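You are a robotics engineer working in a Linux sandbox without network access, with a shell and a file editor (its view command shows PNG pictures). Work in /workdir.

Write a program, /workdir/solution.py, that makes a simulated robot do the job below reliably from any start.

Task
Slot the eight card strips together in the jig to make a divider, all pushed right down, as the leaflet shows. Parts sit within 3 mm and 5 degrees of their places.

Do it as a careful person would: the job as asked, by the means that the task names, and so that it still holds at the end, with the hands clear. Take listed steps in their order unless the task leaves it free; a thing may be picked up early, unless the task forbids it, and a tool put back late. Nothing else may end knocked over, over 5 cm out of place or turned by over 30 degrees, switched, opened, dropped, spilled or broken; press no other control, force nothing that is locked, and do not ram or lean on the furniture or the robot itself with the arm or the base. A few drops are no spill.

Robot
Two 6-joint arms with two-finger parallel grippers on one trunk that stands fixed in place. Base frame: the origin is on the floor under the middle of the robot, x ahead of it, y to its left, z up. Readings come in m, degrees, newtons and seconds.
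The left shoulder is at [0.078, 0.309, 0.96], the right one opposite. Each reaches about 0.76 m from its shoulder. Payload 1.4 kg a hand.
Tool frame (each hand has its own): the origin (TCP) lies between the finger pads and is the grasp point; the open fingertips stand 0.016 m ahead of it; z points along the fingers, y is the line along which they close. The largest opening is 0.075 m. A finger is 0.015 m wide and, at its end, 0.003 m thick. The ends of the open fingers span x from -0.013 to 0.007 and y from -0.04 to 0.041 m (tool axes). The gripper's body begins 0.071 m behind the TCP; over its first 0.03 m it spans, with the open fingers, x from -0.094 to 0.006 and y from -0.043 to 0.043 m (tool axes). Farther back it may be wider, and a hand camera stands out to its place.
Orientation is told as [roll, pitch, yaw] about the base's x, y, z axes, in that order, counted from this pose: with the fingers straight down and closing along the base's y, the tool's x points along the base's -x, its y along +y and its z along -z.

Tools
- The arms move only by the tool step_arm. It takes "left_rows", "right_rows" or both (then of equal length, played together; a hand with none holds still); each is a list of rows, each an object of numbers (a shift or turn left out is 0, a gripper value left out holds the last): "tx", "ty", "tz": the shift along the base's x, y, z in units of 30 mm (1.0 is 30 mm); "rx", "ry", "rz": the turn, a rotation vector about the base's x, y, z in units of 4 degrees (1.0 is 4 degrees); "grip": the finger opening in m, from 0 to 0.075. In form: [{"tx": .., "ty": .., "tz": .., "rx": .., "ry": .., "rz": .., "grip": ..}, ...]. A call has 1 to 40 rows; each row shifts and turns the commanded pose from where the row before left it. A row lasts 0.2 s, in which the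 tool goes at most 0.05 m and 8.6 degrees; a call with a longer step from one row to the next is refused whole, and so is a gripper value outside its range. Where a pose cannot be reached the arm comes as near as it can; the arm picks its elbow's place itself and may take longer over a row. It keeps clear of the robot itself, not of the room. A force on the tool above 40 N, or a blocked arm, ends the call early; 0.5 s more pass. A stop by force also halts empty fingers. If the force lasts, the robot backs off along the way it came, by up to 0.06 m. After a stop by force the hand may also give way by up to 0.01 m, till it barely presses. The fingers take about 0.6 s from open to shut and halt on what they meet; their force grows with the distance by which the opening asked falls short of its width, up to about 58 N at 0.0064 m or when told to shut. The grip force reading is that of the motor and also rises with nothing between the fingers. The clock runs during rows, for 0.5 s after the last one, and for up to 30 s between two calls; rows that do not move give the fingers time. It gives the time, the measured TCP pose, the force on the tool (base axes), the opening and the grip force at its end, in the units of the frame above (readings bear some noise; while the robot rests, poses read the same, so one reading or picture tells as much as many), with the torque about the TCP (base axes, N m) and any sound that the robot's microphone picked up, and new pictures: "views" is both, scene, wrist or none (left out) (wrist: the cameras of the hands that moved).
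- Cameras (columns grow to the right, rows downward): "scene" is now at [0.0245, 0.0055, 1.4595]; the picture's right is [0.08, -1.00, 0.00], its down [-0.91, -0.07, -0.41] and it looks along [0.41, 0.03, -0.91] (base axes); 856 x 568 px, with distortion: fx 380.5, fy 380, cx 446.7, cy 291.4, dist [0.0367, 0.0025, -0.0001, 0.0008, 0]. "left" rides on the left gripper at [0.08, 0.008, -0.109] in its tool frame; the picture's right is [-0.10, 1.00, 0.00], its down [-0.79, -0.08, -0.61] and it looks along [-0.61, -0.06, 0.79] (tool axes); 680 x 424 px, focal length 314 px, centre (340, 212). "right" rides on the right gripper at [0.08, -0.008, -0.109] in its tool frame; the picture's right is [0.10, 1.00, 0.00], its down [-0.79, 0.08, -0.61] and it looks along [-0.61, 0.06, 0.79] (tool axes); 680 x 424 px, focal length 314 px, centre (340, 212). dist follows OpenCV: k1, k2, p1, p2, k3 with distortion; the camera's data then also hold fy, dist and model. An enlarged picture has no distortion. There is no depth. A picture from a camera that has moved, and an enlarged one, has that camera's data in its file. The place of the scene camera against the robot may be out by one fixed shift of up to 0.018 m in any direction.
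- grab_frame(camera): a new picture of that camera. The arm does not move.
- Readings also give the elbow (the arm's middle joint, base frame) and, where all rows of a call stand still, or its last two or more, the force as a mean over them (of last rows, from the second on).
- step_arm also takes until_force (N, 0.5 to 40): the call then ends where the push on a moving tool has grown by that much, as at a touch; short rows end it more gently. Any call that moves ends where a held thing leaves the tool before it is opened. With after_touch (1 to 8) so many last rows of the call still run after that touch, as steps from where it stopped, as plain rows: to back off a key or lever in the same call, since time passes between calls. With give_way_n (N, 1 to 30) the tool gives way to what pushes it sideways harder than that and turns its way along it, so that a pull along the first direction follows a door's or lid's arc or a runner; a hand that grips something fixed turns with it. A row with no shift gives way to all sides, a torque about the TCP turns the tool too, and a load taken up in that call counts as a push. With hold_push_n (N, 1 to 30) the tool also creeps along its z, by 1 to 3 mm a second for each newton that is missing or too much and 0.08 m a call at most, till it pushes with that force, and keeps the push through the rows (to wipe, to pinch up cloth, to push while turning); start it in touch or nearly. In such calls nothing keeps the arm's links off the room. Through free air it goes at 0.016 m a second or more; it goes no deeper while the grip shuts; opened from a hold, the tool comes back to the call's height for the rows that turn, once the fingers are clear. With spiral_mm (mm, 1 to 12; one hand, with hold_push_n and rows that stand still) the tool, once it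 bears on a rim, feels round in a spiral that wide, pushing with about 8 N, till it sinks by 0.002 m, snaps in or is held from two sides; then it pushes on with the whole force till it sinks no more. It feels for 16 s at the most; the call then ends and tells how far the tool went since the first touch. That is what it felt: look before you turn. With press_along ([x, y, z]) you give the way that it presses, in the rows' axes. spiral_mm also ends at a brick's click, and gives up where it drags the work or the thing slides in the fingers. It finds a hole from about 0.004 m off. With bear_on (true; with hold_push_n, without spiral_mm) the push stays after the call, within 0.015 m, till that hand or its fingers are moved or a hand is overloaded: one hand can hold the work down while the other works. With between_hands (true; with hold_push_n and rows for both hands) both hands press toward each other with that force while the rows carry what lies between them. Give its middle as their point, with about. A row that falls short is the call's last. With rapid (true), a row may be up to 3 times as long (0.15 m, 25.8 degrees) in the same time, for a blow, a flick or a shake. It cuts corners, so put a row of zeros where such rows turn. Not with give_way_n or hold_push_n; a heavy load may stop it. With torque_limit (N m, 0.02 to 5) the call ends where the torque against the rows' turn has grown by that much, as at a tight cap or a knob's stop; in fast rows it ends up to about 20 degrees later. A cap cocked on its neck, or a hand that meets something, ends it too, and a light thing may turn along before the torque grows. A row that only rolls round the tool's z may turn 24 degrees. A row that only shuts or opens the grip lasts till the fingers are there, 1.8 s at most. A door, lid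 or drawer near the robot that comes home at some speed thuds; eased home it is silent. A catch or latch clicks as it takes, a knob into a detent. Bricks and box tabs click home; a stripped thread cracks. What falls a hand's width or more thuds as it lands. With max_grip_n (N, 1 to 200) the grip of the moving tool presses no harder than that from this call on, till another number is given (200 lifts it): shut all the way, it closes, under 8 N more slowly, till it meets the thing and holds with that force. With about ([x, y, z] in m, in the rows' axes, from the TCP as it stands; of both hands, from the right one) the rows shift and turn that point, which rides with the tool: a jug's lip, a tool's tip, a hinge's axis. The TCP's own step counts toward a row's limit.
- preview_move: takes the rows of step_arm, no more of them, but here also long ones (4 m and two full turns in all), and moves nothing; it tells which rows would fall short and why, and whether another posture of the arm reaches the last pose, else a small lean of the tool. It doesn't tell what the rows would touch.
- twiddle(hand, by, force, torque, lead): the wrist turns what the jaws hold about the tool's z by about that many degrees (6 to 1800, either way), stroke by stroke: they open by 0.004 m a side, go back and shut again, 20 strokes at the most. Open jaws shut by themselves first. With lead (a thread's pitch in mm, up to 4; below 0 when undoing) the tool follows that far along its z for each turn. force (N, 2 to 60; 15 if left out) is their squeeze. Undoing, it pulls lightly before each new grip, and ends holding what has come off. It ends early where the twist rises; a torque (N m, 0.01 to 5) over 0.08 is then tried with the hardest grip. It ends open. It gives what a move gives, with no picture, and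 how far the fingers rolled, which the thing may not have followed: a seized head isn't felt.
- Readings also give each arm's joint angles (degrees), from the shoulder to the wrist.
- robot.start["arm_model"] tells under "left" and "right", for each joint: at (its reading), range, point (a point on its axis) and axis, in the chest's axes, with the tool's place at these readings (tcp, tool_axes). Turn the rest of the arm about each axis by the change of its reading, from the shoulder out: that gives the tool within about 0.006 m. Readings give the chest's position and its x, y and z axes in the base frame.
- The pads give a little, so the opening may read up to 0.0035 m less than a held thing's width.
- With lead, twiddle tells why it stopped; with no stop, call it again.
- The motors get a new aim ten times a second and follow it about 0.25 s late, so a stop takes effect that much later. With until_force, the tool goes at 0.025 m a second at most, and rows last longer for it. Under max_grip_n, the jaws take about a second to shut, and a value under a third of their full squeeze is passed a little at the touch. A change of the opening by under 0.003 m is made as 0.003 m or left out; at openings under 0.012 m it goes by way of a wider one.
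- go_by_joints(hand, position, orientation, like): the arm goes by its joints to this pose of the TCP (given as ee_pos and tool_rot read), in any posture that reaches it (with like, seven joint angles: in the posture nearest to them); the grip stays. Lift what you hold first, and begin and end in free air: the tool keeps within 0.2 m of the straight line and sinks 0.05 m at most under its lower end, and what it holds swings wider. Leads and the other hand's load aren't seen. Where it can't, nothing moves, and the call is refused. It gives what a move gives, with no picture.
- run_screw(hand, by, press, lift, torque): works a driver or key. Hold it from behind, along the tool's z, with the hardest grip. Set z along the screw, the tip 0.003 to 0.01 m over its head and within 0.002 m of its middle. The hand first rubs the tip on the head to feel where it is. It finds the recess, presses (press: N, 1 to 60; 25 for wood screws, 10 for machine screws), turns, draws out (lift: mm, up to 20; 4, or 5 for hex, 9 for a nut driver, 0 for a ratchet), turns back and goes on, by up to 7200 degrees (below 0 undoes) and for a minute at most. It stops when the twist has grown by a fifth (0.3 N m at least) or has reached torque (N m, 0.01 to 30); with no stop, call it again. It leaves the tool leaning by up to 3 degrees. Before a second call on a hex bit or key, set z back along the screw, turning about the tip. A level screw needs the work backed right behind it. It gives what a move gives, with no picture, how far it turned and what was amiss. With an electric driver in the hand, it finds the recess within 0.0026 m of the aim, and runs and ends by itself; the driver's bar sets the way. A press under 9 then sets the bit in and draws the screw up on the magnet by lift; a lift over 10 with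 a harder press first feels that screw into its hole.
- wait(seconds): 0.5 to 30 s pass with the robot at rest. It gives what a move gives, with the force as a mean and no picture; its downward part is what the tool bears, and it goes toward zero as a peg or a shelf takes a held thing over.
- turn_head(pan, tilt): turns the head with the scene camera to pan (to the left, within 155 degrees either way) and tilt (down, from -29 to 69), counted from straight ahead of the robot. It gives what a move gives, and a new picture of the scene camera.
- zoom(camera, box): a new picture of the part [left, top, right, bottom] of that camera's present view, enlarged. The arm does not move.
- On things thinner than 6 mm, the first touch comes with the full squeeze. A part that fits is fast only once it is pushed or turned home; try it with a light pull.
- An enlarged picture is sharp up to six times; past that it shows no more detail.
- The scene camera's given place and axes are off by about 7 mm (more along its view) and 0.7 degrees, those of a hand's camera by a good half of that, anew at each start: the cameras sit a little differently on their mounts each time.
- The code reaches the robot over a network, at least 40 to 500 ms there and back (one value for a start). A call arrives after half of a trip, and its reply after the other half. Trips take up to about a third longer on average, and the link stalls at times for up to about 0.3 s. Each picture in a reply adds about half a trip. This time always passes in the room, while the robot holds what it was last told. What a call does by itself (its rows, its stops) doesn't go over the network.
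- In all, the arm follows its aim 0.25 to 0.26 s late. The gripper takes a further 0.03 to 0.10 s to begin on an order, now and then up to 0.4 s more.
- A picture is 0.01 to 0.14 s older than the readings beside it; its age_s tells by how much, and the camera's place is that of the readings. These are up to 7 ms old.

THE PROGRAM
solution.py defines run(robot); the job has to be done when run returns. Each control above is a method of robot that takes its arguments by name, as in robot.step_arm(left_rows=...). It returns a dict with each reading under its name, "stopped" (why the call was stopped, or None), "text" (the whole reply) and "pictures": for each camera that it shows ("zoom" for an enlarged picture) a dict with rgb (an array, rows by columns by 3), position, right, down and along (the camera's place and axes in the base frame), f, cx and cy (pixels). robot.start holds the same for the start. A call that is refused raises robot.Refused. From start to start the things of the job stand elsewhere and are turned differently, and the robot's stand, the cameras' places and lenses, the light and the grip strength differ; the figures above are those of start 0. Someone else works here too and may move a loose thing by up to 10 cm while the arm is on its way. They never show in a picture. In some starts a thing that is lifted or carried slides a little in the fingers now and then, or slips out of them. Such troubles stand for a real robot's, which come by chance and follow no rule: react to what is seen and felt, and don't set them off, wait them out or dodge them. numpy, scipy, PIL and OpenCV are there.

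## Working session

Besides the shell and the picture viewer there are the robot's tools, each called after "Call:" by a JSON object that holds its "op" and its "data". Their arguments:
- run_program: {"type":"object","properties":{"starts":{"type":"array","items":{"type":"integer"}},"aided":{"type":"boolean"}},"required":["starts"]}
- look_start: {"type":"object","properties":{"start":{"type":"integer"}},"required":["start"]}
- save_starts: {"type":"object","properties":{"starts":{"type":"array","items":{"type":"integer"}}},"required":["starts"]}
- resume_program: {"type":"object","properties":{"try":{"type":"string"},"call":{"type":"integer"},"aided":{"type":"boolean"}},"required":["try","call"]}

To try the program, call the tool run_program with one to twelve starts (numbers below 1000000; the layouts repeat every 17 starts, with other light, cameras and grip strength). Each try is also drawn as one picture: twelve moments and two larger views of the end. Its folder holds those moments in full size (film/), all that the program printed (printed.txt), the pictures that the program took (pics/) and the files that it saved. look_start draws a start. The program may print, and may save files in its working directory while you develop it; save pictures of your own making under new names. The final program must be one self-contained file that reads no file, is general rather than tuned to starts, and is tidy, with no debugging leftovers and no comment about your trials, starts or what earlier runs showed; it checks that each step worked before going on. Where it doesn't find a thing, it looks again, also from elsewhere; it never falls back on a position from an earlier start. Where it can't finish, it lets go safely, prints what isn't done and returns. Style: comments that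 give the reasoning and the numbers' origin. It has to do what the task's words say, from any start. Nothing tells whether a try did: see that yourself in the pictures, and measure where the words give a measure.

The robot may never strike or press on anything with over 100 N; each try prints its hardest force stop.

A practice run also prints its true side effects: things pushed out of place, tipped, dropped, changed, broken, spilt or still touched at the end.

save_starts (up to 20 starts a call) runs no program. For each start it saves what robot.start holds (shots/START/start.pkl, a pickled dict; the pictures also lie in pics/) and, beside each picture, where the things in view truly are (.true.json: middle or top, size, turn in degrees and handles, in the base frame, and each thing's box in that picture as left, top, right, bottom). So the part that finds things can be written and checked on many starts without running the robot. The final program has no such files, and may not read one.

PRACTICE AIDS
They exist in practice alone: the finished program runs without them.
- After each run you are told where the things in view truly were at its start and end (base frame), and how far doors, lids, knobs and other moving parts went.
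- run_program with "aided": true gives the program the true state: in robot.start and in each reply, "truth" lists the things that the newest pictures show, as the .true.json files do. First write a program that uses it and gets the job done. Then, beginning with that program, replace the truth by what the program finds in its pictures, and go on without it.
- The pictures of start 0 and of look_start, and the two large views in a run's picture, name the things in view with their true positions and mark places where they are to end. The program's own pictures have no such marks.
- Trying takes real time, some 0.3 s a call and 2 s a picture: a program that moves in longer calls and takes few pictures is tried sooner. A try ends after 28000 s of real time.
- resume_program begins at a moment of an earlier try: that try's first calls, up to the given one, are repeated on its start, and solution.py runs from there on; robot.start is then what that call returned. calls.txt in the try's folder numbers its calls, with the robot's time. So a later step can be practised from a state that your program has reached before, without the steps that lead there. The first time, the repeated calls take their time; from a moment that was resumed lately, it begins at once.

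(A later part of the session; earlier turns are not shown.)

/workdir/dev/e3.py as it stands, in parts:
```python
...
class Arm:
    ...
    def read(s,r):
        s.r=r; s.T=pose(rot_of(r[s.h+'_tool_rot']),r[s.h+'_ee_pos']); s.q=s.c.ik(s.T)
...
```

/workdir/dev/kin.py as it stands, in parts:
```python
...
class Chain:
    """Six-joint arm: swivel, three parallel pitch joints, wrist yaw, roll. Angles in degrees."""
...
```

View /workdir/start0/pics/000_scene.png

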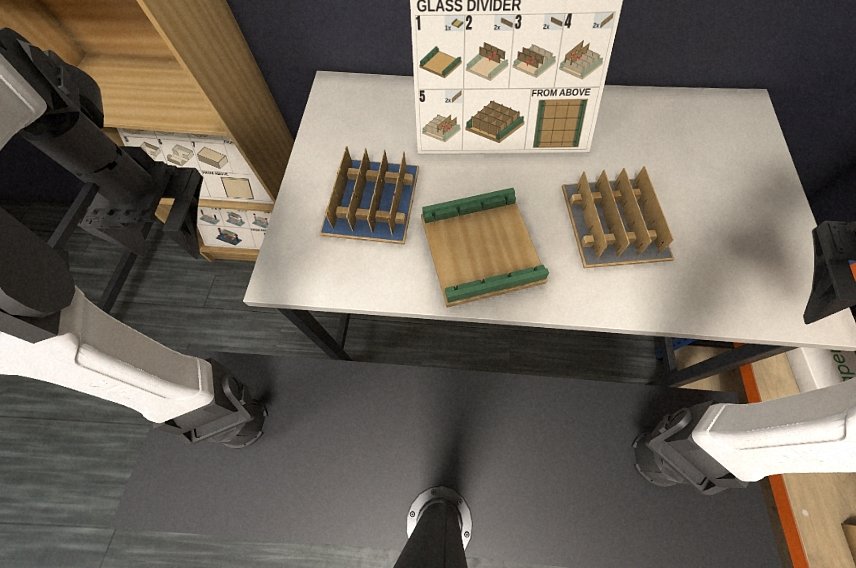

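View /workdir/view/all0.png

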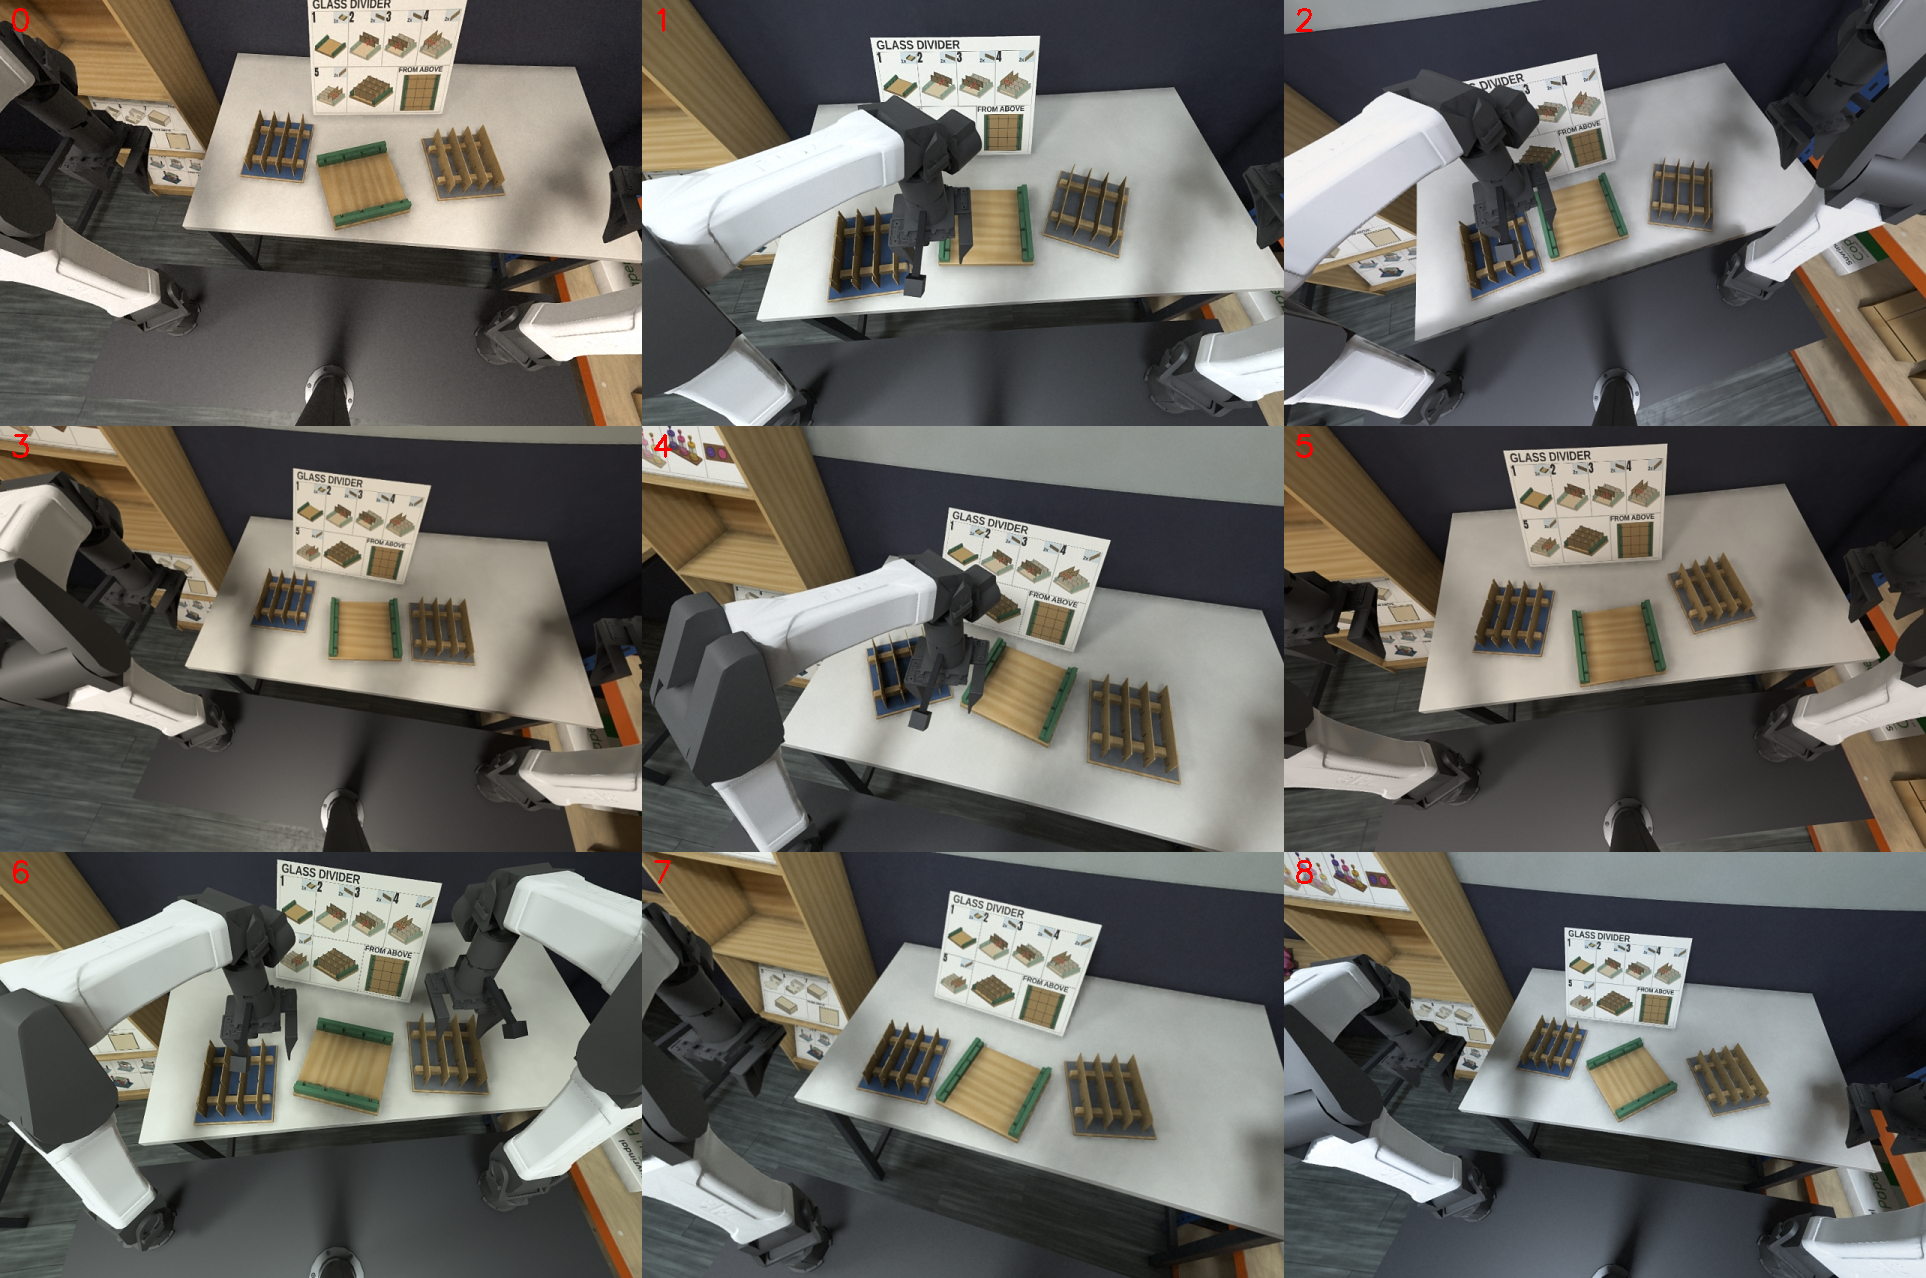

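```bash
cd /workdir && cat dev/e2.py dev/t_v2.py dev/t_reach2.py; cat shots/2/pics/*scene*.true.json | head -c 2500; ls runs/007_start2 runs/007_start2/pics | head -60
```

```text
def run(robot):
    d=Dev(robot); t=time.time()
    C={h:Chain(robot.start['arm_model'][h],np.array(robot.start['chest position'])) for h in('left','right')}
    def go(h,p,rpy,**k):
        q=C[h].ik(pose(rot_of(rpy),p))
        if not (np.all(q>C[h].lo+3) and np.all(q<C[h].hi-3) and q[2]>25): print('skip',p,rpy,q); return
        return d.go(h,p,rpy,quiet=True,**k)
    def rpy(yaw,lean): return list(rpy_of(turn([0,0,1],yaw)@turn([0,1,0],-lean)@R0))
    def wiggle(h,amps):
        c=C[h]; p,R=d.cmd[h]; T=pose(R,p); q=c.ik(T); rows=[]; A=np.array([.6,.8,-1.2,1.5,1.6,2.2])
        for a in list(amps)+[0,0]:
            N=c.fk(q+a*A)@inv(c.fk(q))@T if a else T
            rows.append(dict(zip(('tx','ty','tz','rx','ry','rz'),map(float,list((N[:3,3]-p)/.03)+list(Rot.from_matrix(N[:3,:3]@R.T).as_rotvec(degrees=True)/4)))))
            p,R=N[:3,3],N[:3,:3]
        def err(r): return np.round(np.array(r[h+'_joint angles'])[[0,1,3,4,5,6]]-q,1), np.round((np.array(r[h+'_ee_pos'])-T[:3,3])*1e3,1)
        b=err(d.last); d.last=robot.step_arm(**{h+'_rows':rows}); print(h,len(rows),*b,'->',*err(d.last))
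    go('left',[0.25,0.43,1.0],[0,0,0]); go('right',[0.25,-0.43,1.0],[0,0,0],views='scene')
    P=d.last['pictures']['scene']
    for x in d.last['truth']:
        if 'jig' in x['name'] or 'rack' in x['name']:
            u=View(P,Frame(camera_pose(P))).project(np.array(x['centre'])); d.zoom('scene',[u[0]-95,u[1]-68,u[0]+95,u[1]+62])
    S1=[1,1,-.8,-.8,.6,.6,-.45,-.45,.3,.3,-.15,-.15]; S2=[1,-1,.8,-.7,.6,-.5,.4,-.3,.2,-.1]
    for h,sg,rack,yaw in(('left',1,(0.365,0.214),5),('right',-1,(0.369,-0.343),-26)):
        go(h,[*rack,0.92],rpy(yaw,0),views='wrist',grip=0.075,pad=2)
        wiggle(h,S1)
        go(h,[*rack,0.86],rpy(yaw,0),views='wrist',grip=0.03,pad=2)
        wiggle(h,S2)
        go(h,[*rack,0.86],rpy(yaw,25),views='wrist',pad=2)
        wiggle(h,S1)
        go(h,[rack[0],rack[1]+0.01*sg,0.87],rpy(yaw-80*sg,10),views='wrist',pad=2,grip=0.075)
        go(h,[0.393,-0.027,0.89],rpy(-89*sg,10),views='wrist',pad=2)
        wiggle(h,S2)
        go(h,[0.393,-0.027+0.05*sg,0.84],rpy(-89*sg,20),views='wrist',pad=2,grip=0.0)
        wiggle(h,S1)
        go(h,[0.393,-0.027-0.02*sg,0.83],rpy(-45*sg,10),views='wrist',pad=2)
        go(h,[0.35,-0.027+0.09*sg,0.84],rpy(0,20),views='wrist',pad=2,grip=0.075)
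        wiggle(h,S2)
        go(h,[0.38,-0.027,0.86],rpy(0,0),views='both',pad=2,grip=0.0)
        go(h,[0.38,-0.027,0.94],rpy(0,0),views='wrist',pad=2)
        go(h,[0.3,0.3*sg,1.0],[0,0,0]);go(h,[0.25,0.43*sg,1.0],[0,0,0])
    print(time.time()-t)
    d.save()
for f in('base','kin','vis','geo','dbg'): exec(open(f'dev/{f}.py').read())
P.update(plate=16,tooth_top=38)
if os.path.exists('dev/P.json'): P.update(json.load(open('dev/P.json')))
def world():
    jig=Frame(pose(turn([0,0,1],91),[.393,-.027,.74]),shape=jig_shape()); jig.kind='jig'
    out={'jig':[jig]}
    for col,p,y in(('blue',(.365,.214),5),('grey',(.369,-.343),-26)):
        r=Frame(pose(turn([0,0,1],y),[*p,.74]),shape=rack_shape(col)); r.kind=col
        out[col]=[r]+[Frame(pose(None,[0,y,0.009]),r,strip_shape(col=='blue')) for y in(-.066,-.022,.022,.066)]
        for s in out[col][1:]: s.kind=col+'s'
    return out
store=[];ims=[]
for run in('007_start2','007_start19'):
    L=pickle.load(open(f'runs/{run}/log.pkl','rb'))
    C={h:Chain(L[0][1]['arm_model'][h],np.array(L[0][1]['chest position'])) for h in('left','right')}
    for e in L[1:]:
        r=e[-1]
        for name,pic in r['pictures'].items():
            if name=='scene': continue
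            W=world(); cam=Frame(camera_pose(pic)); v=View(pic,cam)
            if name=='zoom':
                k=min(W,key=lambda k:np.linalg.norm(v.project(W[k][0].T[:3,3])-v.size/2))
                T0=W[k][0].T.copy()
                E=fit([(v,W[k],())],{W[k][0]:(15,15,15,1,1,1.5)},(70,12,4)); print(k,show(W[k][0].T@inv(pose(T0[:3,:3])))-np.r_[T0[:3,3]*1e3,0,0,0],E[0].found())
            else:
                Y=pose(rot_of(r[name+'_tool_rot']),r[name+'_ee_pos']); tool=Frame(Y); cam.T=inv(Y)@cam.T; cam.parent=tool
                k=min(W,key=lambda k:np.linalg.norm(Y[:3,3]-W[k][0].T[:3,3]))
                E=fit([(v,W[k],())],{tool:(8,8,8,3,3,3)},(60,12,4))
                q=np.array(r[name+'_joint angles'])[[0,1,3,4,5,6]]
                print(name,k,'%.2f %d'%E[0].found(),'tool',show(inv(Y)@tool.T),'dq',np.round(C[name].ik(tool.T)-q,1),'q',np.round(q),'sd',np.round(np.r_[fit.spread[:3]*1e3,np.degrees(fit.spread[3:])],2).max())
            store.append((v,W[k],E[0].found()[0])); ims.append(draw(E[0]))
pickle.dump(store,open('dev/store.pkl','wb'))
sheet(ims[3:19],'view/m.png',4,480)
import sys
sys.path.insert(0,'dev')
from t_reach import *
LAY.update({0:(( 0.40,-0.045,14),(0.50,0.20,0),(0.47,-0.31,8))})
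leans=np.arange(-50,51,5); gxs=np.array([-.055,-.012,0,.012,.055])
G=np.array([[[pose(turn([0,0,1],f))@pose(turn([0,1,0],-l)@R0,[gx,0,0.05]) for f in(0,180)] for gx in gxs] for l in leans])
def feas(h,S,up):
    c=C[h]; m=np.min([margin(c,pose(None,[0,0,dz])@S@G) for dz in up],0)
    return m.max(-1)>3
def best(f,off):
    f=f if off else f[:,1:4]
    l=np.abs(leans)[f.any(1)]
    return l.min() if len(l) else 99
def slots(J,kind): return [J@(pose(None,[0,y,0]) if kind=='lo' else pose(turn([0,0,1],90),[y,0,0])) for y in(-.0825,-.0275,.0275,.0825)]
def direct(j,off):
    J=pose(turn([0,0,1],j[2]),[j[0],j[1],0.752])
    return [best(feas(h,S,(0,up)),off) for kind,h,up in(('lo','left',.045),('up','right',.065)) for S in slots(J,kind)]
def either(j,off):
    J=pose(turn([0,0,1],j[2]),[j[0],j[1],0.752])
    return [min(best(feas(h,S,(0,up)),off) for h in C) for kind,up in(('lo',.045),('up',.065)) for S in slots(J,kind)]
for k,(j,b,g) in LAY.items():
    res=[]
    for off in(0,1):
        r=min((max(direct((j[0]+0.04*np.cos(a),j[1]+0.04*np.sin(a),j[2]+dy),off)),int(np.degrees(a)),dy) for a in np.radians([120,150,180,210,240]) for dy in(-24,-12,0,12,24))
        res.append(f"direct {list(map(int,direct(j,off)))} either {max(either(j,off))} moved {int(r[0])}")
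    print(k,j,' || '.join(res))
{"time_s": 0.0, "things": [{"name": "divider jig", "centre": [0.393, -0.027, 0.763], "size": [0.228, 0.216, 0.046], "yaw": 91.0, "tilt": 0, "foot_top_z": [0.74, 0.786], "box": [333, 229, 460, 350]}, {"name": "divider strip", "centre": [0.359, 0.28, 0.777], "size": [0.191, 0.002, 0.056], "yaw": 5.0, "tilt": 0, "foot_top_z": [0.749, 0.805], "box": [232, 294, 264, 388]}, {"name": "divider strip", "centre": [0.363, 0.236, 0.777], "size": [0.191, 0.002, 0.056], "yaw": 5.0, "tilt": 0, "foot_top_z": [0.749, 0.805], "box": [258, 306, 286, 379]}, {"name": "divider strip", "centre": [0.366, 0.192, 0.777], "size": [0.191, 0.002, 0.056], "yaw": 5.0, "tilt": 0, "foot_top_z": [0.749, 0.805], "box": [286, 318, 308, 370]}, {"name": "divider strip", "centre": [0.37, 0.148, 0.777], "size": [0.191, 0.002, 0.056], "yaw": 5.0, "tilt": 0, "foot_top_z": [0.749, 0.805], "box": [304, 287, 330, 361]}, {"name": "divider strip", "centre": [0.398, -0.284, 0.777], "size": [0.191, 0.002, 0.056], "yaw": -26.0, "tilt": 180, "foot_top_z": [0.749, 0.805], "box": [498, 209, 509, 292]}, {"name": "divider strip", "centre": [0.378, -0.323, 0.777], "size": [0.191, 0.002, 0.056], "yaw": -26.0, "tilt": 180, "foot_top_z": [0.749, 0.805], "box": [518, 211, 528, 295]}, {"name": "divider strip", "centre": [0.359, -0.363, 0.777], "size": [0.191, 0.002, 0.056], "yaw": -26.0, "tilt": 180, "foot_top_z": [0.749, 0.805], "box": [538, 213, 547, 298]}, {"name": "divider strip", "centre": [0.34, -0.402, 0.777], "size": [0.191, 0.002, 0.056], "yaw": -26.0, "tilt": 180, "foot_top_z": [0.749, 0.805], "box": [558, 215, 568, 300]}, {"name": "blue strip rack", "centre": [0.365, 0.214, 0.754], "size": [0.19, 0.22, 0.029], "yaw": -85.0, "tilt": 0, "foot_top_z": [0.74, 0.769], "box": [232, 282, 346, 401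]}, {"name": "grey strip rack", "centre": [0.369, -0.343, 0.754], "size": [0.19, 0.22, 0.029], "yaw": -116.0, "tilt": 0, "foot_top_z": [0.74, 0.769], "box": [485, 217, 572, 309]}, {"name": "divider leaflet", "centre": [0.654, 0.021, 0.873], "size": [0.42, 0.193, 0.265], "yaw": -89.0, "tilt": 0, "foot_top_z": [0.74, 1.005], "box": [238, 69, 443, 239]}]}runs/007_start2:
calls.txt
film
film.png
log.pkl
pics
printed.txt
solution.py

runs/007_start2/pics:
000_left.json
000_left.png
000_right.json
000_right.png
000_scene.json
000_scene.png
002_scene.json
002_scene.png
003_zoom.json
003_zoom.png
004_zoom.json
004_zoom.png
005_zoom.json
005_zoom.png
006_left.json
006_left.png
009_left.json
009_left.png
011_left.json
011_left.png
014_left.json
014_left.png
016_left.json
016_left.png
019_left.json
019_left.png
022_left.json
022_left.png
023_left.json
023_left.png
026_left.json
026_left.png
026_scene.json
026_scene.png
030_right.json
030_right.png
033_right.json
033_right.png
035_right.json
035_right.png
038_right.json
038_right.png
040_right.json
040_right.png
043_right.json
043_right.png
046_right.json
046_right.png
047_right.json
047_right.png
```

```bash
cd /workdir && cat dev/t_reach.py; python dev/t_reach2.py; python - <<'E'
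import pickle,numpy as np
exec(open('dev/kin.py').read())
r=pickle.load(open('shots/2/start.pkl','rb'))
c=Chain(r['arm_model']['left'],np.array(r['chest position'])); print(c.length,c.shoulder,c.wrist,c.lo,c.hi,c.point)
E
```

```text
import pickle,sys,json,os
sys.path.insert(0,'dev')
from kin import *
from base import rot_of,R0
s=pickle.load(open('shots/1/start.pkl','rb'))
C={h:Chain(s['arm_model'][h],np.array(s['chest position'])) for h in('left','right')}
LAY={}
for k in range(17):
    f=f'shots/{k}/pics/000_scene.true.json'
    if os.path.exists(f):
        t={x['name']:x for x in json.load(open(f))['things']}
        LAY[k]=[(*t[n]['centre'][:2],t[n]['yaw']+o) for n,o in(('divider jig',0),('blue strip rack',90),('grey strip rack',90))]
def margin(c,T):
    q=c.ik(T); lo=c.lo.copy(); lo[2]=28
    m=np.minimum(q-lo,c.hi-q).min(-1); return np.nan_to_num(m,nan=-99)
def ok(c,S,lean,gx,up):
    best=-99;bf=0
    for flip in(0,180):
        G=pose(turn([0,0,1],flip))@pose(turn([0,1,0],-lean)@R0,[gx,0,0.05])
        m=min(margin(c,pose(None,[0,0,dz])@S@G) for dz in up)
        if m>best: best=m;bf=flip
    return best
def need(h,Ss,up):
    for lean in range(0,70,5):
        for l in(lean,-lean):
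            if ok(C[h],Ss,l,0,up)>3: return l
    return 99
if __name__=='__main__':
  for k,(j,b,g) in LAY.items():
    J=pose(turn([0,0,1],j[2]),[j[0],j[1],0.752])
    out=[]
    for kind,rack,h in(('lo',b,'left'),('up',g,'right')):
        Rk=pose(turn([0,0,1],rack[2]),[rack[0],rack[1],0.749])
        P=[J@(pose(None,[0,y,0]) if kind=='lo' else pose(turn([0,0,1],90),[y,0,0])) for y in(-.0825,-.0275,.0275,.0825)]
        out.append(f"{kind}: pick {[need(h,Rk@pose(None,[0,y,0]),(0,0.04)) for y in(-.066,-.022,.022,.066)]} L {[need('left',S,(0,0.05 if kind=='lo' else 0.07)) for S in P]} R {[need('right',S,(0,0.05 if kind=='lo' else 0.07)) for S in P]}")
    print(k,j,' | '.join(out))
1 (0.443, -0.035, 86.0) direct [20, 15, 0, 0, 0, 0, 0, 15] either 15 moved 10 || direct [10, 5, 0, 0, 0, 0, 0, 5] either 0 moved 0
2 (0.393, -0.027, 91.0) direct [15, 0, 0, 0, 0, 0, 0, 5] either 5 moved 0 || direct [5, 0, 0, 0, 0, 0, 0, 0] either 0 moved 0
4 (0.498, 0.002, 75.0) direct [99, 35, 0, 0, 0, 10, 30, 50] either 35 moved 25 || direct [99, 35, 0, 0, 0, 0, 20, 20] either 25 moved 15
5 (0.369, -0.027, -88.0) direct [0, 0, 0, 10, 0, 0, 0, 0] either 0 moved 0 || direct [0, 0, 0, 0, 0, 0, 0, 0] either 0 moved 0
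6 (0.4, -0.067, -20.0) direct [20, 10, 5, 0, 0, 0, 0, 0] either 0 moved 0 || direct [10, 0, 0, 0, 0, 0, 0, 0] either 0 moved 0
7 (0.509, 0.102, 78.0) direct [99, 0, 0, 0, 20, 40, 99, 99] either 99 moved 40 || direct [99, 0, 0, 0, 10, 25, 40, 99] either 45 moved 30
8 (0.475, 0.025, 38.0) direct [99, 0, 0, 0, 0, 0, 99, 99] either 15 moved 40 || direct [99, 0, 0, 0, 0, 0, 99, 99] either 5 moved 40
9 (0.499, 0.008, -96.0) direct [0, 0, 10, 99, 40, 25, 15, 5] either 45 moved 20 || direct [0, 0, 5, 99, 30, 15, 5, 0] either 20 moved 10
10 (0.496, 0.108, 171.0) direct [0, 0, 5, 10, 99, 45, 30, 20] either 99 moved 30 || direct [0, 0, 0, 0, 50, 35, 20, 10] either 50 moved 20
11 (0.454, 0.055, -173.0) direct [0, 0, 0, 10, 40, 15, 10, 0] either 15 moved 15 || direct [0, 0, 0, 0, 35, 0, 0, 0] either 0 moved 5
12 (0.521, -0.052, 150.0) direct [25, 25, 25, 30, 30, 20, 10, 5] either 30 moved 20 || direct [15, 15, 15, 20, 20, 10, 0, 0] either 20 moved 10
15 (0.421, -0.06, 31.0) direct [99, 25, 0, 0, 0, 0, 0, 99] either 15 moved 5 || direct [99, 25, 0, 0, 0, 0, 0, 99] either 5 moved 0
16 (0.555, -0.089, -21.0) direct [45, 40, 35, 35, 0, 15, 30, 45] either 45 moved 30 || direct [35, 30, 25, 25, 0, 5, 20, 40] either 40 moved 20
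0 (0.4, -0.045, 14) direct [15, 0, 0, 0, 0, 0, 0, 0] either 0 moved 0 || direct [5, 0, 0, 0, 0, 0, 0, 0] either 0 moved 0
[0.26403123 0.2522595  0.07401997] [0.02001724 0.9601    ] [-4.40169546e-02 -6.83703556e-05 -1.66220930e-01] [-148.  -88.    2.  -88.    2. -118.] [173. 118. 175.  88. 178. 118.] [[0.0601 0.2999 0.9192]
 [0.0746 0.2861 0.9601]
 [0.1258 0.2374 1.2145]
 [0.3076 0.0643 1.2394]
 [0.3368 0.0366 1.1658]
 [0.3083 0.0633 1.1301]]
```

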